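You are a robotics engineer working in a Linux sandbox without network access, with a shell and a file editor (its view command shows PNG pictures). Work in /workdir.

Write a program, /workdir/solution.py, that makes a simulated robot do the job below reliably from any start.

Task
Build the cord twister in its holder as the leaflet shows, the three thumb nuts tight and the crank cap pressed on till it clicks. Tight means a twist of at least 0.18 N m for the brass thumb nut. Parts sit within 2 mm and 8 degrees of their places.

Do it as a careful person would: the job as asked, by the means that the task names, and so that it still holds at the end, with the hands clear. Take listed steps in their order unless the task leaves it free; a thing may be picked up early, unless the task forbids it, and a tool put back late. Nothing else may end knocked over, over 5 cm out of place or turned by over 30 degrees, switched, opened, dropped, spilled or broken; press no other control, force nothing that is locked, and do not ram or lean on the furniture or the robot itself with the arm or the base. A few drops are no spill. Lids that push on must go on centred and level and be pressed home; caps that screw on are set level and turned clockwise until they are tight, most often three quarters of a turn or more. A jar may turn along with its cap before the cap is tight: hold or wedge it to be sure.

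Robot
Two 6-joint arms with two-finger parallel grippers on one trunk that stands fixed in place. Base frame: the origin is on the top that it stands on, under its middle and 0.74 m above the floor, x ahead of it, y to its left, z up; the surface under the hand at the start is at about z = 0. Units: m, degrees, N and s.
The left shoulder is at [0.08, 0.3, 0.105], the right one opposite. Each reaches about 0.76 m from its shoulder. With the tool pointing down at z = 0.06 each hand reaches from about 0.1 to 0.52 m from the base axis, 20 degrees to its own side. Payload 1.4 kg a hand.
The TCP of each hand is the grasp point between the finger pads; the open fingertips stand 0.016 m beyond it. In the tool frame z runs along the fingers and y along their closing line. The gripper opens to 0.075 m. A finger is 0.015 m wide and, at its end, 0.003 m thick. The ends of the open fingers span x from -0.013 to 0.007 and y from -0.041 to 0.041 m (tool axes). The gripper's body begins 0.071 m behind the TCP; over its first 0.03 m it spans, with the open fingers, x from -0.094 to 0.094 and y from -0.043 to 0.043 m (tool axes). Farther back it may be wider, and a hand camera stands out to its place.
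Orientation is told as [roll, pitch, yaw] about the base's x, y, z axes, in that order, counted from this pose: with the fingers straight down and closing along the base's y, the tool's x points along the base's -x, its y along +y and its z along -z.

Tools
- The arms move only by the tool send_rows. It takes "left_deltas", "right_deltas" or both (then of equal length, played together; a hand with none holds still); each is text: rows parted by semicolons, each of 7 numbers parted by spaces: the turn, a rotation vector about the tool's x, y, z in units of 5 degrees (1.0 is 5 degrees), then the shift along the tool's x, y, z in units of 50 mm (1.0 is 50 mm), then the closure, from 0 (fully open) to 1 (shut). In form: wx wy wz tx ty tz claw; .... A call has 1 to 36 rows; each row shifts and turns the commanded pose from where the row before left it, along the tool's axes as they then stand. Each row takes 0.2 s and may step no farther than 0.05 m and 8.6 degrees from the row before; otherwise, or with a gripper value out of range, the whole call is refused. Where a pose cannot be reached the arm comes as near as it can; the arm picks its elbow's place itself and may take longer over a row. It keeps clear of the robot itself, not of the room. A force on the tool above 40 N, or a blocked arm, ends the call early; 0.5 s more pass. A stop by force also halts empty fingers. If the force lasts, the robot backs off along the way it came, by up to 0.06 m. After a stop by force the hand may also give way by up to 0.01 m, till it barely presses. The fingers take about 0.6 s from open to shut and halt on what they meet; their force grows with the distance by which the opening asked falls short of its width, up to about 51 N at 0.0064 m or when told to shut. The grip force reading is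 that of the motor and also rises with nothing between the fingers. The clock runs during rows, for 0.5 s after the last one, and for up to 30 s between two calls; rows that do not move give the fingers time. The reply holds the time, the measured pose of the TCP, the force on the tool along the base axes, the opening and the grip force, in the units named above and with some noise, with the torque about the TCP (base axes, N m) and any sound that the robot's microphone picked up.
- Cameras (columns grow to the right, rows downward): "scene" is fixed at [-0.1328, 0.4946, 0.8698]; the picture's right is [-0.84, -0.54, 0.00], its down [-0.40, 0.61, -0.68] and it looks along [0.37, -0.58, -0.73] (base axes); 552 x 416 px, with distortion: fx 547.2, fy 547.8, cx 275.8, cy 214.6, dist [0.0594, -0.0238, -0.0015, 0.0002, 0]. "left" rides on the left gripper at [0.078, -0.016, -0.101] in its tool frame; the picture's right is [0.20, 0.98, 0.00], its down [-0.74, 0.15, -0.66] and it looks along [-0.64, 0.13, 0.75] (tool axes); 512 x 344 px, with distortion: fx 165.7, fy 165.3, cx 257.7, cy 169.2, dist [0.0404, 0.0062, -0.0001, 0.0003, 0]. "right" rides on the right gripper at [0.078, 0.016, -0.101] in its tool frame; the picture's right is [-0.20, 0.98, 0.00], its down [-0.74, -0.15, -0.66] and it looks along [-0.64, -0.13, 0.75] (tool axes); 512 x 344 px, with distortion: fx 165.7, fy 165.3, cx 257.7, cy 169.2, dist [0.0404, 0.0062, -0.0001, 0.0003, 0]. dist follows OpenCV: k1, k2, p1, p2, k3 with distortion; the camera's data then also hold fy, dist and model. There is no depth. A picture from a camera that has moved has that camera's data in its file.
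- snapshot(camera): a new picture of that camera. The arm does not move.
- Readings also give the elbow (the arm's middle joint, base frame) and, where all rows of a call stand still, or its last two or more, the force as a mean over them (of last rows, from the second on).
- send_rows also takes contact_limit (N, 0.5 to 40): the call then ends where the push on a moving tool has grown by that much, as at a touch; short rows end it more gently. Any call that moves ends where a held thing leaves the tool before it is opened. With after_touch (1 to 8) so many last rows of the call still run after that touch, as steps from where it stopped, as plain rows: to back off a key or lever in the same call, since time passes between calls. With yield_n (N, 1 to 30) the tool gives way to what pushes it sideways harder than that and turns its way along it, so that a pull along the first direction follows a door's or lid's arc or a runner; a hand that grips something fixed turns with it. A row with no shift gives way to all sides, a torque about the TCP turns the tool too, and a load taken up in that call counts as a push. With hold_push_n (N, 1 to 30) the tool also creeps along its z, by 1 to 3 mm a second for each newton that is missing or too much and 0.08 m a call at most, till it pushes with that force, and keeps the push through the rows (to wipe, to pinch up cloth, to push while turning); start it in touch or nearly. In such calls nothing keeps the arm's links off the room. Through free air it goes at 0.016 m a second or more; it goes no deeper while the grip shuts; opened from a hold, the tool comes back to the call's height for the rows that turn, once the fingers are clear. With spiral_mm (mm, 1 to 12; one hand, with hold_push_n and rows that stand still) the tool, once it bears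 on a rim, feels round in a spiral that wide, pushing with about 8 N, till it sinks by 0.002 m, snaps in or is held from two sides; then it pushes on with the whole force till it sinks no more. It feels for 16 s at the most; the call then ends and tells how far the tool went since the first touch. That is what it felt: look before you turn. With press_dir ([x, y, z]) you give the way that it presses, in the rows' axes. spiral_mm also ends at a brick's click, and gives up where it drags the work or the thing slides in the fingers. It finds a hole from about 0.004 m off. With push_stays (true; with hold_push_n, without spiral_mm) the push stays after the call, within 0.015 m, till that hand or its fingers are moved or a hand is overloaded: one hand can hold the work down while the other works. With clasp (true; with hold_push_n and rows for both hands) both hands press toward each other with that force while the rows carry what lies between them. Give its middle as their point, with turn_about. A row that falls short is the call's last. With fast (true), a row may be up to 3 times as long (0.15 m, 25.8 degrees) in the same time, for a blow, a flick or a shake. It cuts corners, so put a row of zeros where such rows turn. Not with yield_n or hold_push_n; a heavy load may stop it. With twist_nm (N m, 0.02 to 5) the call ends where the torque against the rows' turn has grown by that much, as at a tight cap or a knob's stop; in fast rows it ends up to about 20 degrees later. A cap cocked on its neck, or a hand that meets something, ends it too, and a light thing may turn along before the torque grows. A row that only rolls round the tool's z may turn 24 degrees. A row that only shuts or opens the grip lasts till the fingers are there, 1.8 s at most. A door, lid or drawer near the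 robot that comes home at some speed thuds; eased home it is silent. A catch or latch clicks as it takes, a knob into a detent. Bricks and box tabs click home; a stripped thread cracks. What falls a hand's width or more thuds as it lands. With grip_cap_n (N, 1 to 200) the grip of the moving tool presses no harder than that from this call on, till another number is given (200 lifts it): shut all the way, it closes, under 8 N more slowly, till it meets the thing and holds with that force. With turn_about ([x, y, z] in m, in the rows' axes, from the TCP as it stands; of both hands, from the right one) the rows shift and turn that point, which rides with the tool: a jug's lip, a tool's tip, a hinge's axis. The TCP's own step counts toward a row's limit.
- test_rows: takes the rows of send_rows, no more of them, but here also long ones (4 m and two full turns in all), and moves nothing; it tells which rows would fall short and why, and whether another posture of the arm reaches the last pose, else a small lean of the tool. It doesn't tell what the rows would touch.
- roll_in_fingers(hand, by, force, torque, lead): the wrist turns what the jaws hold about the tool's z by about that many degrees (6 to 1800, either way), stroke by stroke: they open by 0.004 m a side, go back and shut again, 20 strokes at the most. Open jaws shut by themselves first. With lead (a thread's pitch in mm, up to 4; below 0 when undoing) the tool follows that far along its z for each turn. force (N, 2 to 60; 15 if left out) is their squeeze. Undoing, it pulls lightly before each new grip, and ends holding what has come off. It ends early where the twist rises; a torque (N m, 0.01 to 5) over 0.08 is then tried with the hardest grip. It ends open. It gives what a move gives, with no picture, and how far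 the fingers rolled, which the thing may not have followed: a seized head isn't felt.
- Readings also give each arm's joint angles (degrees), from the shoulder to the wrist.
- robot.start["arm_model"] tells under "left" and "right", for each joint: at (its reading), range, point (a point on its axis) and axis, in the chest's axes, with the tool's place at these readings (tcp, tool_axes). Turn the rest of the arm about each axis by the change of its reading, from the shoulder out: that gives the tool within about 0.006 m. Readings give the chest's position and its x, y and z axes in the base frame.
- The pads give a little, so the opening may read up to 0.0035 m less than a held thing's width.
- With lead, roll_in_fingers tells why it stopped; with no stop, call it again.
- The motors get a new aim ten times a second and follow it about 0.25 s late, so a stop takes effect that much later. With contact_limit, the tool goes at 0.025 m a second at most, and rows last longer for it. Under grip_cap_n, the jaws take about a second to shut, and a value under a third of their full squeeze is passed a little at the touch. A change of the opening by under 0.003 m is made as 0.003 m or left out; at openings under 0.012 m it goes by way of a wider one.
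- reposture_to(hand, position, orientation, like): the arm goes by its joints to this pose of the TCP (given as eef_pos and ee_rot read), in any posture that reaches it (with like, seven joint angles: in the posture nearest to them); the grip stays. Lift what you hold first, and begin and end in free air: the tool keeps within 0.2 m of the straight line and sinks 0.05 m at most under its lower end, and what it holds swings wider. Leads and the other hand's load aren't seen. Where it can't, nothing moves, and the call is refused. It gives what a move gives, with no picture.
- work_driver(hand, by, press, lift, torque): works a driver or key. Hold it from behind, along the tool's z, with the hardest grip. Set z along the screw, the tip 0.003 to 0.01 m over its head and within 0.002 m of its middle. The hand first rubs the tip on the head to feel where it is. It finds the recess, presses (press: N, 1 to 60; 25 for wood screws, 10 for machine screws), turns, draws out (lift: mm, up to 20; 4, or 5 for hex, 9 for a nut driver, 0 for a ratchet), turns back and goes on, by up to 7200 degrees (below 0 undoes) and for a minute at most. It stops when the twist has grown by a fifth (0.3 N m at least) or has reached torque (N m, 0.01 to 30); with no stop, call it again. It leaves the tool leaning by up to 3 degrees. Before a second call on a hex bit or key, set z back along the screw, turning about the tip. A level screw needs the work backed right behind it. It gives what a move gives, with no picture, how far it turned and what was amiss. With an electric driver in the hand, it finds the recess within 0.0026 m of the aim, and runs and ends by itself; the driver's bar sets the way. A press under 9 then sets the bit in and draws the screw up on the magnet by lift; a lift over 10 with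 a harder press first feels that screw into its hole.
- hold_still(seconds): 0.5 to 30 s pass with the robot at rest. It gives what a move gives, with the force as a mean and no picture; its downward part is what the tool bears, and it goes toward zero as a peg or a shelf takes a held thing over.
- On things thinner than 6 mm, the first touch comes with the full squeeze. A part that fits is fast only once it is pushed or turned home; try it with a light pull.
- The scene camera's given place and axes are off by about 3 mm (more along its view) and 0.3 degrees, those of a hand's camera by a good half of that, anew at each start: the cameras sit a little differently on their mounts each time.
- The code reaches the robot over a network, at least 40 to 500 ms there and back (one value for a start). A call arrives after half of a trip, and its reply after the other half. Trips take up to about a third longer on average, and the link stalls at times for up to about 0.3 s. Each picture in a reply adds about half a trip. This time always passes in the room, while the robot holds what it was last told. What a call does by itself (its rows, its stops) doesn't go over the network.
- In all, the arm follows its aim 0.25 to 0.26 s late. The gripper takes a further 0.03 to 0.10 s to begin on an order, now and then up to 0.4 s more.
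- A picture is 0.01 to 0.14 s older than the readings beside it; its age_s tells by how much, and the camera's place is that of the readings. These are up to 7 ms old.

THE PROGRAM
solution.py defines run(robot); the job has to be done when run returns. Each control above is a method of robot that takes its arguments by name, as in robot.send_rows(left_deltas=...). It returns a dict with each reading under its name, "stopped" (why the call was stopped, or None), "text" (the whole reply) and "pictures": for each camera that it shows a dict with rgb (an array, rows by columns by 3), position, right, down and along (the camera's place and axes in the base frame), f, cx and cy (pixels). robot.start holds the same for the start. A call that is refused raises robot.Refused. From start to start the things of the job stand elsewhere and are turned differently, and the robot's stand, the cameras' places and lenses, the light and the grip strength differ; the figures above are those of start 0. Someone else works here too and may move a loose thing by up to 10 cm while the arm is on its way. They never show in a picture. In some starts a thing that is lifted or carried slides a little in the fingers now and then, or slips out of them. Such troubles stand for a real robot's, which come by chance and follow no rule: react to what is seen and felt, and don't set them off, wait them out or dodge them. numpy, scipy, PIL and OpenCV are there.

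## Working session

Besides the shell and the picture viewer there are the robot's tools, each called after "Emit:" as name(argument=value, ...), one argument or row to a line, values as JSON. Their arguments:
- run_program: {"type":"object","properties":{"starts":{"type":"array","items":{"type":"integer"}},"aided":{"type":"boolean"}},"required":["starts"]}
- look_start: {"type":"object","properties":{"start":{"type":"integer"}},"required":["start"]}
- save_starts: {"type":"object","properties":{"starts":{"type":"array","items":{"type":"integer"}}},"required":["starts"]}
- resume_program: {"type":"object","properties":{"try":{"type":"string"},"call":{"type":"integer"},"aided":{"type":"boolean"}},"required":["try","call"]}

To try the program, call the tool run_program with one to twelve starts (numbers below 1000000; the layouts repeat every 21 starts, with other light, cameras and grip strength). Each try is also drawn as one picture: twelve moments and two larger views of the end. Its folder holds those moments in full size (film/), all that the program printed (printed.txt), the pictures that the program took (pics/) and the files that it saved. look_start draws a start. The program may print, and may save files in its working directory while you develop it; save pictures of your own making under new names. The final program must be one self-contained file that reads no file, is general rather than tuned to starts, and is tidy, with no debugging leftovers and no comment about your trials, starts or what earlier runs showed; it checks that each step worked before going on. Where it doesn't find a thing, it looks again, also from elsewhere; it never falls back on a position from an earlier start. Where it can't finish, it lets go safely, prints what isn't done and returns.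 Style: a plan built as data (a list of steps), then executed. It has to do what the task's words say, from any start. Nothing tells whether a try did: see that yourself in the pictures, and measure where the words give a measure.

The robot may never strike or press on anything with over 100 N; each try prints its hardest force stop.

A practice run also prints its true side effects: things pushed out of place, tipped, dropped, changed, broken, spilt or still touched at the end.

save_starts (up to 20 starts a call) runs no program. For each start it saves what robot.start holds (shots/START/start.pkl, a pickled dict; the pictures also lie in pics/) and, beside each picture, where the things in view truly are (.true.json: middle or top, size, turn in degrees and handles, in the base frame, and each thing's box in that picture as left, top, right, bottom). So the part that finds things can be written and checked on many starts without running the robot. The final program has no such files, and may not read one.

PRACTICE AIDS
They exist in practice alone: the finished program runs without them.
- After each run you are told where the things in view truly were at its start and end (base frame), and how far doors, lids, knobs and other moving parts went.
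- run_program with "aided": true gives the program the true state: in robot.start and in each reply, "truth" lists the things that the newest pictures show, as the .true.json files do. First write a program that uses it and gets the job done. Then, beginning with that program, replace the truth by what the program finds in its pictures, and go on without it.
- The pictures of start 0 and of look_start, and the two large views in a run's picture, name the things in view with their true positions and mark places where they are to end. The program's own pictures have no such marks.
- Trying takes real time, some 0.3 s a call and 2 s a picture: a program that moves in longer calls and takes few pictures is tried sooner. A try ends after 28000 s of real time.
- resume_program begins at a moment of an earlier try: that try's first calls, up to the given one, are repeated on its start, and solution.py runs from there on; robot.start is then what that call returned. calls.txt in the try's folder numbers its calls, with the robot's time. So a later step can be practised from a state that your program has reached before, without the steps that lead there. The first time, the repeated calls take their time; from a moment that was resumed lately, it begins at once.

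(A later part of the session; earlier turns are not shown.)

```bash
cd /workdir; wc -l src/*.py; cat solution.py
```

```text
   192 src/a_geom.py
   134 src/b_camera.py
   200 src/c_calib.py
   151 src/d_shapes.py
   192 src/e_arm.py
    78 src/g_paddle.py
   156 src/h_parts.py
   297 src/i_see.py
   263 src/k_plan.py
   222 src/m_bench.py
   361 src/n_work.py
   339 src/p_job.py
  2585 total
import sys;sys.path.insert(0,'/workdir/dev')
from full import *
run=runner('039_start35/s11.pkl')
```

```bash
cd /workdir; cat dev/full.py; cat dev/ld.py; cat dev/last.sh; cat dev/show.py; cat dev/ed.py
```

```text
"dev harness: runs the plan with logs and saved states"
import sys;sys.path.insert(0,'/workdir/dev')
from off2 import *
import io,functools,resource
np.set_printoptions(precision=1,suppress=True,linewidth=250)
KN={k.name:k for k in KINDS+(PADDLE,RACK,TRAY)}
class P(pickle.Pickler):
    def persistent_id(s,o):
        if isinstance(o,Kind): return o.name
        if isinstance(o,Rec): return 'robot'
def save(o,path): P(open(path,'wb')).dump(o)
def restore(path,r=None):
    class U(pickle.Unpickler):
        def persistent_load(s,n): return r if n=='robot' else KN[n]
    return U(open(path,'rb')).load()
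def slim(j,path,**more):
    V=j.views; j.views=[]; save(dict(job=j,**more),path); j.views=V
sn=lambda k:k.name.split()[-1] if k is not PINION and k is not DRIVE else k.name.split()[0]
ln=lambda T:np.degrees(np.arccos(-T[2,2]))
G={}
def loc(p): return np.rint(place(inverse(G['job'].origin),p)/MM).astype(int)
def nearest_truth(kind,F):
    j,r=G['job'],G['r']; M=true_frame(j.origin); c=place(F,(kind.points.min(0)+kind.points.max(0))/2)
    T=[t for t in r.truth or [] if KIND.get(t['name'],PADDLE if 'paddle' in t['name'] and 'holder' not in t['name'] else None) is kind and 'centre' in t]
    if not T: return ''
    t=min(T,key=lambda t:norm(place(M,t['centre'])-c)); return 'T%s t%s'%((c-place(M,t['centre']))/MM,t.get('tilt'))
def desc(p): return '%s%s t%d s%.2f'%(sn(p.kind),loc(p.heart),tilt_of(p.frame)/DEG,p.score)
def hook(cls,name,after=None,before=None):
    f=getattr(cls,name)
    @functools.wraps(f)
    def g(s,*a,**k):
        x=before(s,*a,**k) if before else None; t=time.process_time(); o=f(s,*a,**k)
        if after: after(s,o,x,time.process_time()-t,*a,**k)
        return o
    setattr(cls,name,g)
def install(r):
    log=r.log; G['r']=r; G['pics']=[]
    hook(Bench,'look',lambda s,v,x,t,a:(setattr(v,'call',r.n),setattr(v,'truth',r.truth),G['pics'].append({k:y for k,y in v.__dict__.items() if k not in('rgb','arm','open')}|dict(side=a.side,opening=a.opening,held=a.held and a.held.kind.name)),G.__setitem__('view',v)))
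    hook(Bench,'inspect',lambda s,o,x,t,p,*a,**k:log('inspect',x,'->',o and desc(o),o and nearest_truth(o.kind,o.frame),'%.0fs'%t),lambda s,p,*a:desc(p))
    hook(Bench,'search',lambda s,o,x,t,V:log('search',len(V),'%.0fs'%t,'new',[desc(p) for p in s.loose() if p not in x],'missing',[sn(k) for k in s.missing()]),lambda s,V:list(s.parts))
    def mv(m): return m and '%s %s c%.1f g%s o%d %s leans %d %d to %s t%d'%(desc(m.part),m.arm.side,m.cost,m.grip.width,m.opening/MM,np.rint(inverse(m.hand)[:3,3]/MM),ln(m.start@m.hand),ln(m.goal@m.hand),loc(m.goal[:3,3]),tilt_of(m.goal)/DEG)
    hook(Planner,'towards',lambda s,o,x,t,*a:log('PLAN',mv(o[0]) or 'NONE '+desc(s.part),'direct' if o[1] else 'relay','%.0fs'%t))
    hook(Job,'grasp_cost',lambda s,o,x,t,p,*a,**k:o>4 and log('cost',desc(p),len(a),bool(k),'%.1f'%o))
    hook(Planner,'shove',lambda s,o,x,t:log('SHOVE',desc(s.part),o and (o[0].side,o[2]/MM),'%.0fs'%t))
    hook(Job,'locate_paddle',lambda s,o,x,t:log('PADDLE',s.paddle.seated,difference(s.paddle.frame,x)/U6,[(t['centre'],t['yaw'],t['tilt']) for t in r.truth or [] if t['name']=='twister paddle'],'%.0fs'%t),lambda s:s.origin)
    hook(Handling,'hold_aside',lambda s,o,x,t:log('aside',s.arm.side,loc(s.part.heart),nearest_truth(s.kind,s.frame)))
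    co=sol.colour_overlap
    def co2(*a): G['overlap']=o=co(*a); return o
    sol.colour_overlap=co2
    hook(Handling,'grasp',lambda s,o,x,t:log('grasp ov%.2f open%.1f f%.0f'%(G['overlap'][0],s.arm.opening/MM,s.arm.reply[s.arm.side+'_finger_force']),difference(s.frame,s.move.start)[:3]/MM))
    def meas(s,o,x,t):
        log('measure',rot6(s.arm.tool).T@difference(s.frame,shifted(s.arm.tool,s.offset)@inverse(x))/U6,'sd',np.sqrt(np.diag(s.doubt)),'off',s.offset/MM,nearest_truth(s.kind,s.frame),'%.0fs'%t); G['shots'].append(label(draw(o,s.kind,s.frame,size=max(.05,2.4*s.kind.size),out=200),r.n))
    hook(Handling,'measure',meas,lambda s:s.hand)
    hook(Handling,'miss',lambda s,o,x,t,look=True:look and log('  miss',o,nearest_truth(s.kind,s.frame)))
    hook(Handling,'stir',lambda s,o,x,t,*a:log('  stir',np.array(a),s.miss(False)))
    hook(Handling,'sweep',lambda s,o,x,t,a,b,*c,**k:log('  sweep %d %d'%(a/DEG,b/DEG),'%.1f'%(s.spin/DEG),s.miss(False),'tw',s.arm.twist,'op%.1f'%(s.arm.opening/MM)))
    hook(Handling,'regrip',lambda s,o,x,t:log('  regrip %.1f'%(s.spin/DEG),s.miss(False),'tw',s.arm.twist,'op%.1f'%(s.arm.opening/MM)))
    hook(Handling,'tighten',lambda s,o,x,t,st,fr:log('  tighten',o,'free%.2f'%fr,'%.0f'%(s.spin/DEG),[c[3].get(s.arm.side+'_ft_torque',[0]*3)[2] for c in r.calls[x:]]),lambda s,*a:len(r.calls))
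    def conf(s):
        try: f0(s)
        finally: log('confirm ov%.2f'%G['overlap'][0],nearest_truth(s.kind,s.goal)); G['shots'].append(label(draw(G['view'],s.kind,s.goal,size=max(.05,2.4*s.kind.size),out=200),r.n))
    f0=Handling.confirm; Handling.confirm=conf
    hook(Handling,'lay_down',lambda s,o,x,t:log('laid',desc(s.part),s.part.inspected,nearest_truth(s.kind,s.part.frame)))
    hook(Job,'bring_home',None,lambda s,seat:(slim(s,'h%d.pkl'%r.n,step=G['step'],call=r.n),log('HOME h%d'%r.n)))
    tp=sol.tooth_phase
    def tp2(k,*a): o=tp(k,*a); log('  phase',sn(k),'%.1f %.2f'%(o[0]/DEG,o[1])); return o
    sol.tooth_phase=tp2
    oe=sol.open_end
    def oe2(*a): o=oe(*a); log('  open_end %.2f'%o); return o
    sol.open_end=oe2
    sol.print=lambda *a:(log('TROUBLE',*a))
    G['shots']=[]
def label(im,n): cv2.putText(im,str(n),(2,14),0,.5,(255,0,255),1); return im
def rot6(T): return np.kron(np.eye(2),T[:3,:3])
def pic(run,call,job=None):
    "a View of a run's picture"
    L=pickle.load(open(run+'/pics.pkl','rb')); k=[d['call'] for d in L].index(call); d=L[k]; v=View.__new__(View); v.__dict__.update(d)
    files=sorted(glob.glob(run+'/pics/*.png'),key=lambda f:int(os.path.basename(f).split('_')[0]))
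    v.rgb=np.ascontiguousarray(cv2.imread(files[k-len(L)])[...,::-1]); v.open=np.ones(v.rgb.shape[:2],bool)
    job=job or restore(run+'/last.pkl')['job']; v.arm=[a for a in job.arms if a.side==d['side']][0]; p=v.pose; v.pose=v.arm.mount
    cover_up(v,[skin(c,10) for c,_ in hand_pieces(d['opening'],v.arm.sign)[:-2]],4); v.pose=p; return v
def runner(state=None,upto=99,first=None,extra=None):
    def run(robot):
        r=Rec(robot); install(r); k0=0; home=False
        if state:
            D=restore('/workdir/runs/'+state,r); job=D['job']; job.__dict__.setdefault('last_seen',[]); k0=D['step']; r.n=D['call']; home=os.path.basename(state)[0]=='h'
            if k0==1: job.views=[thaw(d,sol,{a.side:a for a in job.arms}) for d in pickle.load(open('/workdir/runs/'+os.path.dirname(state)+'/views.pkl','rb'))]
        else: job=Job(r)
        G['job']=job; ok=False
        try:
            if first: first(job,r)
            for k,step in list(enumerate(PLAN))[k0:upto]:
                G['step']=k
                if home:
                    home=False
                    try: job.bring_home(step.seat or PADDLE_SEAT); continue
                    except Trouble as e: r.log('TROUBLE',e)
                r.log('STEP s%d'%k,step.name,'cpu%d'%time.process_time()); slim(job,'s%d.pkl'%k,step=k,call=r.n)
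                if k==1: pickle.dump([freeze(v) for v in job.views],open('views.pkl','wb'))
                carry_out(job,step)
            ok=True
            if extra: extra(job,r)
        except Exception as e: r.log('FAILED',traceback.format_exc()[-700:] if not isinstance(e,Unfinished) else e)
        slim(job,'last.pkl',step=G.get('step',0)+ok,call=r.n); pickle.dump(G['pics'],open('pics.pkl','wb')); pickle.dump(r.calls,open('calls.pkl','wb'))
        if G['shots']: sheet(G['shots'],8,'shots.png')
        r.log('END',ok,'cpu%d'%time.process_time(),'rss%d'%(resource.getrusage(0).ru_maxrss/1e3)); print('ok' if ok else 'FAILED at %s'%PLAN[G.get('step',0)].name)
    return run
import glob,os
def load_src(upto="z"):
    ns={'__name__':'sol'}
    import sys,types
    m=types.ModuleType('sol'); sys.modules['sol']=m
    for f in sorted(glob.glob('/workdir/src/*.py')):
        if os.path.basename(f)[0]<=upto: exec(compile(open(f).read(),f,'exec'),m.__dict__)
    return m
d=$(ls -d /workdir/runs/* | tail -1); echo $d; python - "$d" ${1:-260} <<'P'
import re,sys
t=open(sys.argv[1]+'/out.txt').read()
t=re.sub(r'\n(?! *\d+ +\d+\.\d )',' ',t); t=re.sub(r' +',' ',t).replace('[ ','[').replace(' ]',']').replace('np.float64','')
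for l in t.split('\n'): print(l.strip()[:int(sys.argv[2])])
P
cp $d/shots.png /workdir/tmp/a.png 2>/dev/null
import re,sys
t=open(sys.argv[1]+'/out.txt').read()
t=re.sub(r'\n(?! *\d+ +\d+\.\d )',' ',t); t=re.sub(r' +',' ',t).replace('[ ','[').replace(' ]',']').replace('np.float64','')
for l in t.split('\n'): print(l.strip()[:int(sys.argv[2])])
def sub(path,old,new,count=1):
    p='/workdir/src/'+path if '/' not in path else path; s=open(p).read()
    assert s.count(old)==count,(path,s.count(old),old[:60]); open(p,'w').write(s.replace(old,new))
def span(f,a,b,new):
    p='/workdir/src/'+f if '/' not in f else f; s=open(p).read(); i=s.index(a); j=s.index(b,i) if b else len(s); open(p,'w').write(s[:i]+new+s[j:])
```

```bash
cd /workdir; cat src/p_job.py
```

```text
# ---------------------------------------------------------------- the job

@dataclass(frozen=True)
class Seat:
    """Where a part belongs (mm, in the holder's frame), how far over that it first meets its mate, and how it gets home."""

    kind: Kind
    at: tuple
    z: float
    mouth: float
    method: callable
    force: float = 2
    yaws: tuple = tuple(range(0, 360, 15))
    headroom: float = 10
    sweep: float = 0

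    @property
    def rise(self):
        return self.mouth + self.headroom

    def frames(self, origin):
        return origin @ pose(axis_turn(2, np.radians(self.yaws)), np.array([*self.at, self.z]) * MM)

    def has(self, part, origin):
        frames = self.frames(origin)
        if part.kind is self.kind and part.kind.either_way_up:
            part.frame = realigned(part.kind, frames[0], part.frame)
        steps = np.abs(difference(part.frame, frames))
        upright = tilt_of(part.frame) < 8 * DEG if part.kind.round else steps[:, 3:].max(1).min() < (2 if part.kind is PADDLE else 8) * DEG
        return part.kind is self.kind and steps[0, :3].max() < 3.5 * MM and upright


class Job(Bench):
    """The steps of the job. Each one checks its result, and may be begun again after a trouble."""

    def __init__(self, robot):
        super().__init__(robot)
        self.handling, self.lifted, self.pinion_phase = None, None, 0.0

    def begin(self, move):
        self.handling = Handling(self, move)
        return self.handling

    def recover(self):
        if self.handling:
            self.handling.abandon()
        self.handling = None

    def find_parts(self):
        self.search(self.views)
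        self.seek(KINDS)

    def make_sure(self, kinds):
        """Looks closely at the loose parts that were seen poorly or lie oddly, and seeks those that are gone."""
        for searches in range(4):
            for part in self.loose():
                odd = np.abs(tilt_of(part.frame) / DEG - np.array(part.kind.rests)).min() > 6
                if part.kind in kinds and part in self.parts and not part.inspected and (odd or part.score < SURE or part.kind is CAP):
                    self.inspect(part)
            lacking = [kind for kind in kinds if not self.loose(kind)]
            if self.last_seen:
                self.seek_near()
            elif lacking and searches < 3:
                self.seek(lacking)
            else:
                break

    def near_holder(self):
        return [part for part in self.loose() if norm((part.heart - self.origin[:3, 3])[:2]) < 0.12 + part.kind.size]

    def grasp_cost(self, part, *without, extra=()):
        """How hard a part is to take, if some others were gone or some more solids were there."""
        things = [other.solids for other in self.parts if other is not part and other not in without]
        return Planner(self, part, np.array(sum(things, [*self.room, *self.supports, *extra]))).grasp_cost()

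    def locate_paddle(self):
        """Finds the paddle anew after it has been let go, and notes whether it sits in its holder."""
        paddle = self.paddle
        views = self.look_around(paddle.heart, 0.16, (60, 88), (35, 60), (35, 60))
        guesses = paddle.frame, find_paddle(views, 9, 180)[0]
        fits = [fit_edges(PADDLE, guess, views, self.solids(paddle), (6, 4) + FINE, spread(6, 6)) for guess in guesses]
        paddle.frame = max(fits, key=lambda fit: fit[1])[0]
        step = np.abs(difference(paddle.frame, self.origin))
        if norm(step[:2]) < 3.5 * MM and step[2] < 2 * MM and norm(step[3:5]) < 1.5 * DEG and step[5] < 4 * DEG:
            self.origin = paddle.frame = flat_pose(*paddle.frame[:2, 3], yaw_of(paddle.frame))
            paddle.seated = True

    def take_paddle(self):
        """Lifts the paddle by its handle, unless a hand holds it already."""
        if self.lifted and self.lifted.arm.opening < 2 * MM:
            self.lifted.abandon()
            self.lifted = None
        if not self.lifted:
            if not self.paddle.seated:
                self.locate_paddle()
            self.paddle.confirmed, planner = True, Planner(self, self.paddle)
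            move = best_move(self.paddle, planner.takes, planner.holds(self.origin[None], PADDLE_SEAT.rise * MM))
            if not move:
                raise Trouble("the paddle cannot be lifted")
            self.begin(replace(move, way_up=PADDLE_SEAT.rise * MM * UP)).take()
            self.lifted, self.handling = self.handling, None

    def lift_paddle(self):
        """Takes the paddle aside if a part is trapped under it, or may be hidden there."""
        trapped = (self.grasp_cost(part) > max(6, 3 + self.grasp_cost(part, self.paddle)) for part in self.near_holder())
        if self.paddle.seated and not self.missing() and not any(trapped):
            return
        self.take_paddle()
        self.lifted.hold_aside()
        views = self.look_around(place(self.origin, 20 * MM * UP), 0.13, (60, 88), (40, 70), (40, 70))
        self.search(views)
        for part in self.near_holder():
            found = identify(part.kind.lead.colour, part.heart, views, self.solids(part))
            if found.score > SURE:
                self.parts.remove(part)
                self.admit(found)

    def clear_holder(self):
        """Moves away the parts that could hardly be taken from beside the finished twister."""
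        twister = [*PADDLE.solids(self.origin), post(self.origin, 66, (DECK, 106)), post(self.origin, 8, (DECK, 135))]
        for _ in range(14):
            self.make_sure({part.kind for part in self.near_holder()})
            costs = {part: (self.grasp_cost(part), self.grasp_cost(part, extra=twister)) for part in self.near_holder()}
            hemmed = [part for part, (now, later) in costs.items() if later > max(4, now + 1.5) or (later > 12 and self.lifted)]
            if not hemmed:
                break
            self.move_away(min(hemmed, key=lambda part: costs[part][0]))

    def replace_paddle(self):
        if self.paddle.seated:
            return
        self.take_paddle()
        self.lifted.carry(PADDLE_SEAT.rise, False)
        try:
            self.lifted.slip_in(PADDLE_SEAT)
        except Stuck as trouble:
            print(trouble)
        self.lifted.release()
        self.lifted = None
        self.locate_paddle()
        if not self.paddle.seated:
            raise Trouble("the paddle does not sit in its holder")

    def relay(self, move):
        self.begin(move).take()
        self.handling.lay_down()
        self.handling = None

    def move_away(self, part):
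        move = Planner(self, part).towards(next(seat for seat in SEATS if seat.kind is part.kind), False)[0]
        if move:
            self.relay(move)
        else:
            self.shove(part)

    def shove(self, part):
        push = Planner(self, part).shove()
        if not push:
            raise Trouble(f"a {part.kind.name} cannot be reached where it lies")
        arm, (above, start, end, away), shift = push
        arm.set_jaws(0)
        self.go(arm, arm.joints(above))
        part.score, part.inspected, part.confirmed = LIKELY, False, False
        try:
            arm.settle(start, 1.5 * MM)
            arm.glide(end, 4 * MM)
            part.frame = shifted(part.frame, shift)
        finally:
            arm.glide(shifted(arm.tool, away[:3, 3] - end[:3, 3]))

    def make_room(self, part):
        """Takes away a neighbour that hems a part in, or else pushes the part itself."""
        for other in self.loose():
            near = other is not part and norm(other.heart - part.heart) < part.kind.size + other.kind.size + 50 * MM
            if near and self.grasp_cost(part, other) < min(8, self.grasp_cost(part) - 3) and self.grasp_cost(other) < 8:
                return self.move_away(other)
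        self.shove(part)

    def fit(self, seat):
        """Brings a loose part of the right kind into a seat, by way of the table if it has to be turned over."""
        for _ in range(6):
            self.make_sure([seat.kind])
            parts = sorted(self.loose(seat.kind), key=lambda part: -part.score)
            if not parts:
                raise Unfinished(f"a {seat.kind.name} was not found")
            for part in parts:
                if seat.has(part, self.origin):
                    part.frame, part.seated = min(seat.frames(self.origin), key=lambda frame: norm(difference(frame, part.frame))), True
                    return
            plans = (Planner(self, part).towards(seat) for part in parts)
            move, direct = next((plan for plan in plans if plan[0]), (None, False))
            if not move:
                self.make_room(parts[0])
            elif direct:
                self.begin(move).take()
                return self.bring_home(seat)
            else:
                self.relay(move)
        raise Trouble(f"no good hold was found for a {seat.kind.name}")

    def bring_home(self, seat):
        handling = self.handling
        for tries_left in (2, 1, 0):
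            try:
                handling.carry(seat.rise)
                seat.method(handling, seat)
                break
            except Stuck:
                if not tries_left:
                    raise
                handling.withdraw(seat.rise)
        handling.release()
        handling.confirm()
        self.handling = None

    def align_pinions(self):
        """Turns the pinions till their teeth stand alike, so that the drive gear can mesh with all three."""
        pinions = [part for part in self.parts if part.kind is PINION]
        for _ in range(6):
            views = self.look_at(place(self.origin, 77 * MM * UP), 0.12, (78, 90))
            for view in views:
                register(view, self.origin, [], self.solids())
            if not views:
                continue
            phases = np.array([tooth_phase(PINION, pose(self.origin[:3, :3], part.frame[:3, 3]), views, self.solids(part))[0] for part in pinions])
            middle = min(phases, key=lambda phase: np.abs(wrap(phases - phase, 30 * DEG)).sum())
            offsets = wrap(phases - middle, 30 * DEG)
            if np.ptp(offsets) < 7 * DEG:
                self.pinion_phase = middle + (offsets.max() + offsets.min()) / 2
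                return
            worst = np.abs(offsets).argmax()
            self.spin(pinions[worst], np.delete(offsets, worst).mean() - offsets[worst])
        raise Trouble("the pinions' teeth could not be aligned")

    def spin(self, part, angle):
        planner = Planner(self, part)
        for holds in planner.takes:
            holds.costs += awkwardness(holds.arm, holds.frames @ flat_pose(0, 0, 1.5 * angle) @ holds.hands[:, None])
            holds.costs[holds.grips != part.kind.grips[1]] = np.inf
        move = planner.pick_up()
        if not move:
            raise Trouble(f"a {part.kind.name} cannot be turned")
        handling = self.begin(move)
        handling.grasp()
        first = handling.spin
        handling.sweep(0, angle, 0)
        handling.sweep(angle, 2 * angle + first - handling.spin, 0)
        handling.release()
        self.handling = None

    def fit_drive(self, seat):
        self.make_sure([DRIVE])
        if all(norm((part.heart - self.origin[:3, 3])[:2]) > DECK_RADIUS * MM for part in self.loose(DRIVE)):
            self.align_pinions()
        self.fit(seat)

    def tighten(self, seat):
        frame = seat.frames(self.origin)[0]
        part = min((part for part in self.parts if part.kind is NUT), key=lambda part: norm(part.heart - frame[:3, 3]))
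        part.frame = frame
        move, stroke = max((widest_stroke(arm, part, self.solids(part)) for arm in self.arms), key=lambda choice: choice[1])
        if stroke < 60 * DEG:
            raise Unfinished("there is no room to turn a thumb nut")
        self.begin(move).screw_down(stroke)
        self.handling.confirm()
        self.handling = None

    def stand_clear(self):
        for arm in self.arms:
            self.park(arm)

    def give_up(self):
        """Puts down what the hands hold and takes them away, as far as that can be done."""
        for action in (self.recover, self.recover, *[self.replace_paddle] * bool(self.lifted), self.stand_clear):
            with contextlib.suppress(Trouble, Unfinished, ValueError):
                action()


@dataclass(frozen=True)
class Step:
    name: str
    action: callable
    seat: Seat = None


PADDLE_SEAT = Seat(PADDLE, (0, 0), 0, 7, Handling.slip_in, yaws=(0,), headroom=18)
BUSH_SEATS = [Seat(BUSH, tuple(at), 51, 8, Handling.slip_in, force=8) for at in BUSH_HOLES]
PINION_SEATS = [Seat(PINION, tuple(at), 31.5, 36, Handling.slip_in, yaws=tuple(range(0, 360, 30))) for at in BUSH_HOLES]
DRIVE_SEAT = Seat(DRIVE, (0, 0), 51, 9, Handling.mesh_in, force=3, headroom=23)
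SPACER_SEATS = [Seat(SPACER, tuple(at), DECK, 47, Handling.slip_in) for at in STUDS]
COVER_SEAT = Seat(COVER, (0, 0), 87, 44, Handling.steer_down, force=3, yaws=(0, 120, 240), headroom=12)
NUT_STARTS = [Seat(NUT, tuple(at), 97.5, 8.5, Handling.slip_in) for at in STUDS]
NUT_SEATS = [replace(seat, z=92) for seat in NUT_STARTS]
CRANK_SEAT = Seat(CRANK, (0, 0), 110, 21, Handling.turn_in, force=4, yaws=(-90,), headroom=12, sweep=100)
CAP_SEAT = Seat(CAP, (0, 0), 122, 9, Handling.click_on)
SEATS = (*BUSH_SEATS, *PINION_SEATS, DRIVE_SEAT, *SPACER_SEATS, COVER_SEAT, *NUT_STARTS, CRANK_SEAT, CAP_SEAT)

PLAN = (
    Step("survey the table", Job.survey),
    Step("find the parts", Job.find_parts),
    Step("lift the paddle off parts under it", Job.lift_paddle),
    Step("clear the holder", Job.clear_holder),
    Step("paddle in its holder", Job.replace_paddle),
    *(Step(f"bush {k + 1}", Job.fit, seat) for k, seat in enumerate(BUSH_SEATS)),
    *(Step(f"pinion {k + 1}", Job.fit, seat) for k, seat in enumerate(PINION_SEATS)),
    Step("drive gear", Job.fit_drive, DRIVE_SEAT),
    *(Step(f"spacer {k + 1}", Job.fit, seat) for k, seat in enumerate(SPACER_SEATS)),
    Step("cover", Job.fit, COVER_SEAT),
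    *(Step(f"thumb nut {k + 1} on its stud", Job.fit, seat) for k, seat in enumerate(NUT_STARTS)),
    *(Step(f"thumb nut {k + 1} tight", Job.tighten, seat) for k, seat in enumerate(NUT_SEATS)),
    Step("crank", Job.fit, CRANK_SEAT),
    Step("crank cap", Job.fit, CAP_SEAT),
    Step("hands clear", Job.stand_clear),
)
TRIES = 8


def carry_out(job, step):
    for _ in range(TRIES):
        try:
            job.recover()
            return step.action(job, step.seat) if step.seat else step.action(job)
        except (Trouble, ValueError) as trouble:
            print(f"{step.name}: {trouble}")
    raise Unfinished("it went wrong too often")


def run(robot):
    job = Job(robot)
    for done, step in enumerate(PLAN):
        try:
            carry_out(job, step)
        except Unfinished as reason:
            job.give_up()
            print(f"Stopped at '{step.name}': {reason}. Not done: " + ", ".join(left.name for left in PLAN[done:-1]) + ".")
            return
    print("The cord twister is built.")
```

```bash
cd /workdir; cat src/n_work.py
```

```text
# ---------------------------------------------------------------- handling one part

FINE = (2.5, 1.6, 1, 0.7, 0.5)
PRESENT = 0.35
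NUT_TURNS, TIGHT = 6.3, 0.25


class Stuck(Trouble):
    """A held part did not go into its seat."""


def realigned(kind, old, new):
    """A part's new frame, spun like the old one if its spin cannot be seen."""
    if not kind.round:
        return new
    if new[:3, 2] @ old[:3, 2] < 0:
        new = new @ pose(TOOL_DOWN, kind.height * UP)
    return pose(shortest_turn(old[:3, 2], new[:3, 2]) @ old[:3, :3], new[:3, 3])


class Handling:
    """One arm bringing one part to a goal frame. Heights and misses are in mm from that goal."""

    def __init__(self, bench, move):
        self.bench, self.move, self.arm, self.part, self.kind = bench, move, move.arm, move.part, move.part.kind
        self.hand, self.goal = move.hand, move.goal
        self.offset, self.doubt, self.retreat = np.zeros(3), np.eye(3), None

    @property
    def around(self):
        return self.bench.solids(self.part)

    @property
    def frame(self):
        """Where the held part is, by the joints and by what the last picture added to them."""
        return shifted(self.arm.tool, self.offset) @ inverse(self.hand)

    @property
    def load(self):
        return Cloud(place(inverse(self.hand), self.kind.points))

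    @property
    def spin(self):
        """How far the hand is turned from the goal; clockwise it may be over half a turn."""
        return wrap(yaw_of(self.frame) - yaw_of(self.goal) + 2) - 2

    def tool_at(self, height, spin=0.0):
        return shifted(self.goal @ flat_pose(0, 0, spin) @ self.hand, height * MM * UP)

    def reach(self):
        arm, move = self.arm, self.move
        if arm.opening > move.opening + 2 * MM:
            arm.set_jaws(move.opening)
        self.bench.go(arm, arm.joints(shifted(move.start @ move.hand, move.way_in)))
        if arm.opening < move.opening - 2 * MM:
            arm.set_jaws(move.opening)

    def grasp(self):
        """Goes to the part, makes sure that it is still there, and closes on it."""
        arm, kind, move, part, bench = self.arm, self.kind, self.move, self.part, self.bench
        self.reach()
        view = bench.look(arm)
        doubt = spread((2, 2, 0.3), (0.3, 0.3, 3) if abs(part.frame[2, 2]) > 0.999 else 1.5)
        frame = realigned(kind, move.start, fit_edges(kind, part.frame, [view], self.around, FINE, doubt)[0])
        if not (part.confirmed or part.seated) and colour_overlap(kind, frame[None], [view], self.around)[0] < PRESENT:
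            found = bench.inspect(part)
            if found:
                found.confirmed = norm(found.heart - part.heart) < 3 * MM
            raise Trouble(f"a {kind.name} was not seen where it had been")
        pick = frame @ move.hand
        self.retreat = shifted(pick, move.way_in)
        arm.glide(shifted(pick, 0.25 * move.way_in), 12 * MM)
        arm.settle(pick)
        arm.set_jaws(0, grip_cap_n=200)
        if not -5.5 * MM < arm.opening - move.grip.width * MM < 2.5 * MM:
            raise Trouble(f"the fingers missed a {kind.name}")
        held = inverse(arm.tool) @ frame
        held[:3, :3] = shortest_turn(held[:3, 2], held[:3, 2] * (1, 0, 1)) @ held[:3, :3]
        held[1, 3] -= place(held, np.array([move.grip.x, 0, np.mean(move.grip.z)]) * MM)[1]
        self.hand = inverse(held)

    def take(self):
        self.grasp()
        self.arm.held, self.part.seated, self.retreat = self.part, False, None
        self.arm.glide(shifted(self.arm.tool, self.move.way_up), 6 * MM)

    def sight(self):
        """A picture from the hand, tied to the paddle if that is in its holder."""
        arm, bench = self.arm, self.bench
        view = bench.look(arm)
        if bench.paddle.seated:
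            marks = [part for part in bench.parts if part.seated and part.kind in (COVER, SPACER) and part is not self.part]
            register(view, bench.origin, marks, np.r_[self.around, self.kind.solids(self.frame)])
            self.offset = (view.pose @ inverse(arm.mount))[:3, 3] - arm.tool[:3, 3]
        return view

    def miss(self, look=True):
        if look:
            self.sight()
        return (self.frame[:3, 3] - self.goal[:3, 3]) / MM

    def measure(self):
        """Finds how the part sits in the fingers; it may have slid or swung there."""
        kind, view, tool = self.kind, self.sight(), shifted(self.arm.tool, self.offset)
        axes, upright = np.kron(np.eye(2), tool[:3, :3]), spread((0, 0, 1.5), (0, 0, 0 if kind.round else 1.5))
        fits = [fit_edges(kind, self.frame, [view], self.around, FINE, axes @ spread((1, 0.6, 1), (0.7, 2.8, 0.7)) @ axes.T + upright)]
        for swing in (0, -12, 12):
            guess = turned_about(self.frame, place(tool, 8 * MM * UP), swing * DEG * tool[:3, 1])
            wide = axes @ spread((5, 0.6, 5), (0.7, 10, 0.7)) @ axes.T + upright
            frame, score, doubt = fit_edges(kind, guess, [view], self.around, (8, 6, 4) + FINE, wide)
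            fits.append((frame, score - 0.08, doubt))
        frame, _, doubt = max(fits, key=lambda fit: fit[1])
        frame = realigned(kind, self.frame, frame)
        lever = np.c_[np.eye(3), np.cross(np.eye(3), frame[:3, 3] - place(frame, kind.heart)).T] / MM
        self.hand, self.doubt = inverse(frame) @ tool, lever @ doubt @ lever.T
        return view

    def carry(self, rise, strict=True):
        """Brings the part over its goal and measures it there."""
        arm = self.arm
        self.bench.go(arm, arm.joints(self.tool_at(rise)), self.load)
        if arm.opening < 2 * MM:
            raise Trouble(f"a {self.kind.name} has left the fingers")
        self.measure()
        if strict and arm.clearance(np.nan_to_num(arm.joints(self.tool_at(0))), self.around)[0] < -1.5 * MM:
            raise Trouble(f"a {self.kind.name} has slid too far in the fingers")
        arm.trim = 0.8 * (arm.true_pose(arm.told_joints(arm.command))[:3, 3] - arm.tool[:3, 3]) - self.offset

    def hold_aside(self):
        """Holds the part level and high on the arm's own side."""
        arm, draw = self.arm, self.bench.random.uniform
        frames = pose(axis_turn(2, draw(-2, 2, 600)), arm.foot + draw((0.1, -0.35, 0.03), (0.4, 0.35, 0.15), (600, 3)))
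        q = arm.joints(frames[arm.sign * (self.goal[1, 3] - frames[:, 1, 3]) > 0.34] @ self.hand)
        q = q[arm.slack(q) > 8 * DEG]
        q = q[arm.clearance(q, self.bench.obstacles(arm), load=self.load) > 25 * MM]
        if not len(q):
            raise Trouble(f"there is no room to hold the {self.kind.name}")
        self.bench.go(arm, q[arm.effort(q).argmin()], self.load)
        self.part.frame = self.frame

    def hover(self, *heights, look=True):
        """Comes down over the goal in steps, making up for the joints' sag and friction at each."""
        for height in heights:
            self.arm.glide(self.tool_at(height), 4 * MM, rest=1)
            self.arm.trim = self.arm.trim - 0.7 * (self.miss(look) - height * UP) * MM

    def aim(self, height, force=0.0, spin=0.0, aside=(0, 0, 0)):
        return self.arm.aim(shifted(self.tool_at(height, spin), np.multiply(aside, MM)), -force * UP, inverse(self.hand)[:3, 3])

    def press(self, height, force=0.0):
        goal = self.aim(height, force)
        self.arm.move([*between(self.arm.command, goal, 2.5 * MM), goal, goal])

    def arc(self, start, end, height, force, step):
        """The poses that turn the hand about the goal's axis."""
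        return [self.aim(height, force, spin) for spin in np.linspace(start, end, 1 + max(1, math.ceil(abs(end - start) / step)))[1:]]

    def sweep(self, start, end, height, force=0.0, step=3 * DEG):
        self.arm.move(self.arc(start, end, height, force, step))

    def stir(self, height, force, size):
        """Rubs the part round on what it has met."""
        ring = [self.aim(height, force, size * DEG * math.sin(1.5 * angle), size * heading(angle)) for angle in np.arange(17) * math.pi / 4]
        self.arm.move([*between(self.arm.command, ring[0], 2.5 * MM), *ring[1:], *[self.aim(height, force)] * 2])

    def feel_in(self, mouth, taps=20, reach=0.9):
        """Taps the part on the mouth of its seat, each time where it most likely fits, until it sinks in."""
        arm, random = self.arm, self.bench.random
        self.hover(mouth + 8, mouth + 5)
        errors = random.multivariate_normal(np.zeros(3), 1.5 * self.doubt + 0.3 * np.eye(3), 3000)
        weights = np.ones(len(errors))
        for tap in range(taps):
            weights /= weights.sum()
            choices = -errors[random.choice(len(errors), 150, p=weights), :2]
            gaps = choices[:, None] + errors[:, :2]
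            aim = np.r_[choices[(np.exp(-dot(gaps, gaps) / 2) @ weights).argmax()], -weights @ errors[:, 2]]
            rows = [self.aim(mouth + height, force, aside=aim) for height, force in
                    ((5, 0), (5, 0), (3.2, 0), (1.6, 0), (0, 0), (-0.6, 0.8), (-1.2, 1.6), (-1.8, 2.5), (-1.8, 2.5))]
            arm.move([*between(arm.command, rows[0], 4 * MM), *rows[1:]])
            miss = self.miss() - mouth * UP
            if miss[2] < aim[2] - 2.5:
                arm.move([self.aim(mouth - depth, 2, aside=(*miss[:2], aim[2])) for depth in (3.5, 5, 6.5, 6.5, 6.5)])
                miss = self.miss(False) - mouth * UP
                if miss[2] < aim[2] - 5:
                    self.hand = inverse(self.goal) @ shifted(self.tool_at(0), np.r_[miss[:2], aim[2]] * MM)
                    return
            if abs(miss[2] - aim[2]) > 2.5:
                errors = errors * 1.2 - (miss[2] - aim[2]) * UP
            weights *= 1 - 0.85 * ramp(norm((errors + miss)[:, :2]), reach + 0.4, reach - 0.4)
            weights *= (np.exp(-(errors[:, 2] + miss[2]) ** 2) + 0.02) ** (0.2 if tap else 1)
            arm.trim = arm.trim + 0.5 * (aim - miss) * (1, 1, 0) * MM
        raise Stuck(f"a {self.kind.name} did not find its seat")

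    def lower(self, end=0.0, force=2.0, step=10.0, steer=0.0):
        """Lowers the part in steps to a height and presses it there, stirring it wherever it sticks."""
        start = self.miss(False)[2]
        for height in np.linspace(start, end, 2 + int(max(start - end, 0) / step))[1:]:
            last = height == end
            self.press(height, force * last)
            for stirs in range(4):
                miss = self.miss(steer > 0 or last)
                self.arm.trim = self.arm.trim - steer * miss * (1, 1, 0) * MM
                if miss[2] < height + (2.5 if last and not stirs else 4):
                    break
                if stirs == 3:
                    raise Stuck(f"a {self.kind.name} stuck {miss[2]:.0f} mm over its seat")
                self.stir(height, force + stirs, 1 + stirs)

    def withdraw(self, rise):
        if norm(self.miss(False)[:2]) < 20 and self.miss(False)[2] < rise:
            self.arm.glide(shifted(self.arm.tool, (rise - self.miss(False)[2]) * MM * UP), 3 * MM)

    def release(self):
        arm, tool = self.arm, self.arm.tool
        arm.trim = np.zeros(3)
        arm.glide(tool)
        arm.set_jaws(self.move.grip.width * MM + LET_GO)
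        arm.held, self.part.frame, self.retreat = None, self.goal, shifted(tool, self.move.way_out)
        arm.glide(self.retreat)
        self.retreat = None

    def confirm(self):
        """Checks by sight that the released part is at its goal."""
        self.hand = inverse(self.goal) @ shifted(self.arm.tool, self.offset)
        view = self.sight()
        frame = fit_edges(self.kind, self.goal, [view], self.around, FINE, spread((0.3, 0.3, 3), 0.5))[0]
        if abs(frame[2, 3] - self.goal[2, 3]) > 4 * MM or colour_overlap(self.kind, frame[None], [view], self.around)[0] < PRESENT:
            raise Trouble(f"a {self.kind.name} was not seen in its seat")
        self.part.seated = True

    def lay_down(self):
        """Puts the held part on the free spot that is its goal, and sees how it has come to lie."""
        self.carry(RELAY_RISE / MM, False)
        self.hover(6, look=False)
        room = self.arm.clearance(np.nan_to_num(self.arm.joints(self.tool_at(0))), self.around)[0]
        self.arm.glide(self.tool_at(max(-0.5, -room / MM)), 3 * MM, rest=1)
        self.release()
        part, view = self.part, self.bench.look(self.arm)
        frame = fit_edges(self.kind, self.goal, [view], self.around, (4,) + FINE, spread((4, 4, 0.5), (3, 3, 8)))[0]
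        found = appraised(self.kind, realigned(self.kind, self.goal, frame), [view], self.around, FINE, spread(0.5, 1))
        part.frame, part.confirmed = realigned(self.kind, self.goal, found.frame), False
        part.inspected = found.score > SURE and norm(part.heart - place(self.goal, self.kind.heart)) < 5 * MM
        part.score = found.score if part.inspected else LIKELY

    def abandon(self):
        """Empties the hand after a trouble, and leaves the part to be looked at again."""
        arm, part, bench = self.arm, self.part, self.bench
        if arm.held and arm.opening > 2 * MM:
            self.withdraw(60 if self.kind in (SPACER, COVER, PINION) else 30)
            bench.failed_grasps.append(self.move.start @ self.move.hand)
            frames = np.concatenate([like_frames(self.kind, frame, 2) for frame in bench.resting_places(part, (0,))])
            holds = Holds(arm, self.kind, frames, self.around, RELAY_RISE, choices=(self.hand[None], np.array([self.move.grip]), np.zeros(1)))
            holds.costs += 4 * (0 not in self.kind.rests) * (frames[:, 2, 2] > 0.99)
            move = best_move(part, [holds], [holds])
            self.goal = move.goal if move else self.move.start
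            self.move = replace(self.move, way_out=move.way_out if move else self.move.way_in)
            return self.lay_down()
        if arm.held:
            arm.held, part.frame = None, self.goal if norm(self.miss(False)[:2]) < 10 else at_rest(self.kind, self.frame, self.around)
            arm.glide(shifted(arm.tool, 10 * MM * UP))
        elif self.retreat is not None:
            bench.failed_grasps.append(self.move.start @ self.move.hand)
            arm.set_jaws(max(self.move.opening, arm.opening + LET_GO))
            retreat, self.retreat = self.retreat, None
            arm.glide(retreat)
        if not part.seated:
            part.score, part.inspected, part.confirmed = LIKELY, False, False

    # how each kind of part is brought home

    def slip_in(self, seat):
        self.feel_in(seat.mouth)
        self.lower(force=seat.force)

    def steer_down(self, seat):
        self.hover(seat.mouth + 10, seat.mouth + 7, seat.mouth + 4)
        self.lower(force=seat.force, step=3.5, steer=0.4)

    def mesh_in(self, seat):
        """Turns the drive gear's teeth to the gaps of the pinions', and tries round about that until it sinks."""
        view, goal = self.sight(), self.goal
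        wanted = 7.5 * DEG - self.bench.pinion_phase / 2 + yaw_of(self.bench.origin)
        spin = wrap(wanted - yaw_of(goal) - tooth_phase(DRIVE, self.frame, [view], self.around)[0], 15 * DEG)
        for tried, offset in enumerate((0, -2, 2, 0, -4, 4, -1, 1, -6, 6)):
            self.goal = shifted(goal @ flat_pose(0, 0, spin + offset * DEG), min(tried, 2) * 0.6 * MM * heading(2.4 * tried))
            self.hover(*(seat.mouth + np.array([14, 10, 6.5, 3])))
            self.press(seat.mouth - 1, 1.5)
            if self.miss()[2] > seat.mouth - 3:
                self.stir(seat.mouth - 1, 2.5, 1.5)
            if self.miss(False)[2] < seat.mouth - 3:
                return self.lower(force=seat.force)
        raise Stuck("the drive gear did not mesh")

    def turn_in(self, seat):
        """Sets the crank on the shaft and turns it to and fro until it drops on the square."""
        arm = self.arm
        self.feel_in(seat.mouth)
        self.lower(11, 2)

        def cost(end):
            tools = np.array([self.tool_at(6, spin) for spin in np.linspace(0, end, 8)])
            return (awkwardness(arm, tools) + tightness(arm.clearance(np.nan_to_num(arm.joints(tools)), self.around) + MM)).max()

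        end = min((seat.sweep * DEG, -seat.sweep * DEG), key=cost)
        if cost(end) == np.inf:
            raise Trouble("there is no room to turn the crank")
        height, spin = self.miss(False)[2], 0.0
        for stage in np.abs((np.arange(1, 31) + 5) % 10 - 5):
            if self.miss(False)[2] < 7:
                break
            self.sweep(spin, end * stage / 5, height, 3)
            spin = end * stage / 5
        self.sweep(spin, 0, self.miss(False)[2], 1, 4 * DEG)
        self.lower(force=seat.force)

    def click_on(self, seat):
        self.arm.clicked = False
        self.feel_in(seat.mouth, 25, 0.6)
        self.lower(1.5, 3)
        for force in (6, 9, 13, 17, 21):
            self.press(0, force)
            if self.arm.clicked:
                return self.press(0, force + 2)
        raise Stuck("the cap did not click")

    def screw_down(self, stroke):
        """Runs a nut down its stud with a light grip that slips once it is snug, and tightens it with a firm one."""
        arm, twists = self.arm, []
        self.reach()
        self.sight()
        self.retreat, arm.trim = self.tool_at(20), -self.offset
        self.hover(8, 3, 0, look=False)
        for turns in (NUT_TURNS, 1, 2, 3):
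            for _ in range(math.ceil(2 * math.pi * turns / stroke)):
                arm.move([*self.regrip(), *self.arc(0, -stroke, 0, 1, 21 * DEG), self.aim(0, 1, -stroke)], fast=True, grip_cap_n=14)
                if not 20 * MM < arm.opening < 30 * MM:
                    raise Trouble("the fingers missed a thumb nut")
                twists.append(arm.twist)
                arm.trim = arm.trim - 0.3 * (self.miss(False)[2] + 1) * MM * UP
            arm.move(self.regrip(), fast=True, grip_cap_n=46)
            if self.tighten(stroke, np.median(twists[:8])):
                return self.release()
        raise Trouble("a thumb nut did not get tight")

    def regrip(self):
        """The steps that let go of a nut, turn the hand back and close it again."""
        return [self.aim(0, 0, self.spin), NUT_OPENING, *self.arc(self.spin, 0, 0, 0, 21 * DEG), self.aim(0), 0.0]

    def tighten(self, stroke, free):
        """Turns a nut on with a grip that slips before the thread would strip. Tells whether it got tight."""
        twists = []
        for spin in np.arange(6 * DEG, stroke, 4 * DEG):
            self.arm.move([self.aim(0, 0, -spin)] * 2)
            twists.append(self.arm.twist - free)
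            if sum(twist > TIGHT for twist in twists) >= 3:
                return True
            if len(twists) > 10 and max(twists) < TIGHT / 2:
                break
        return False
```

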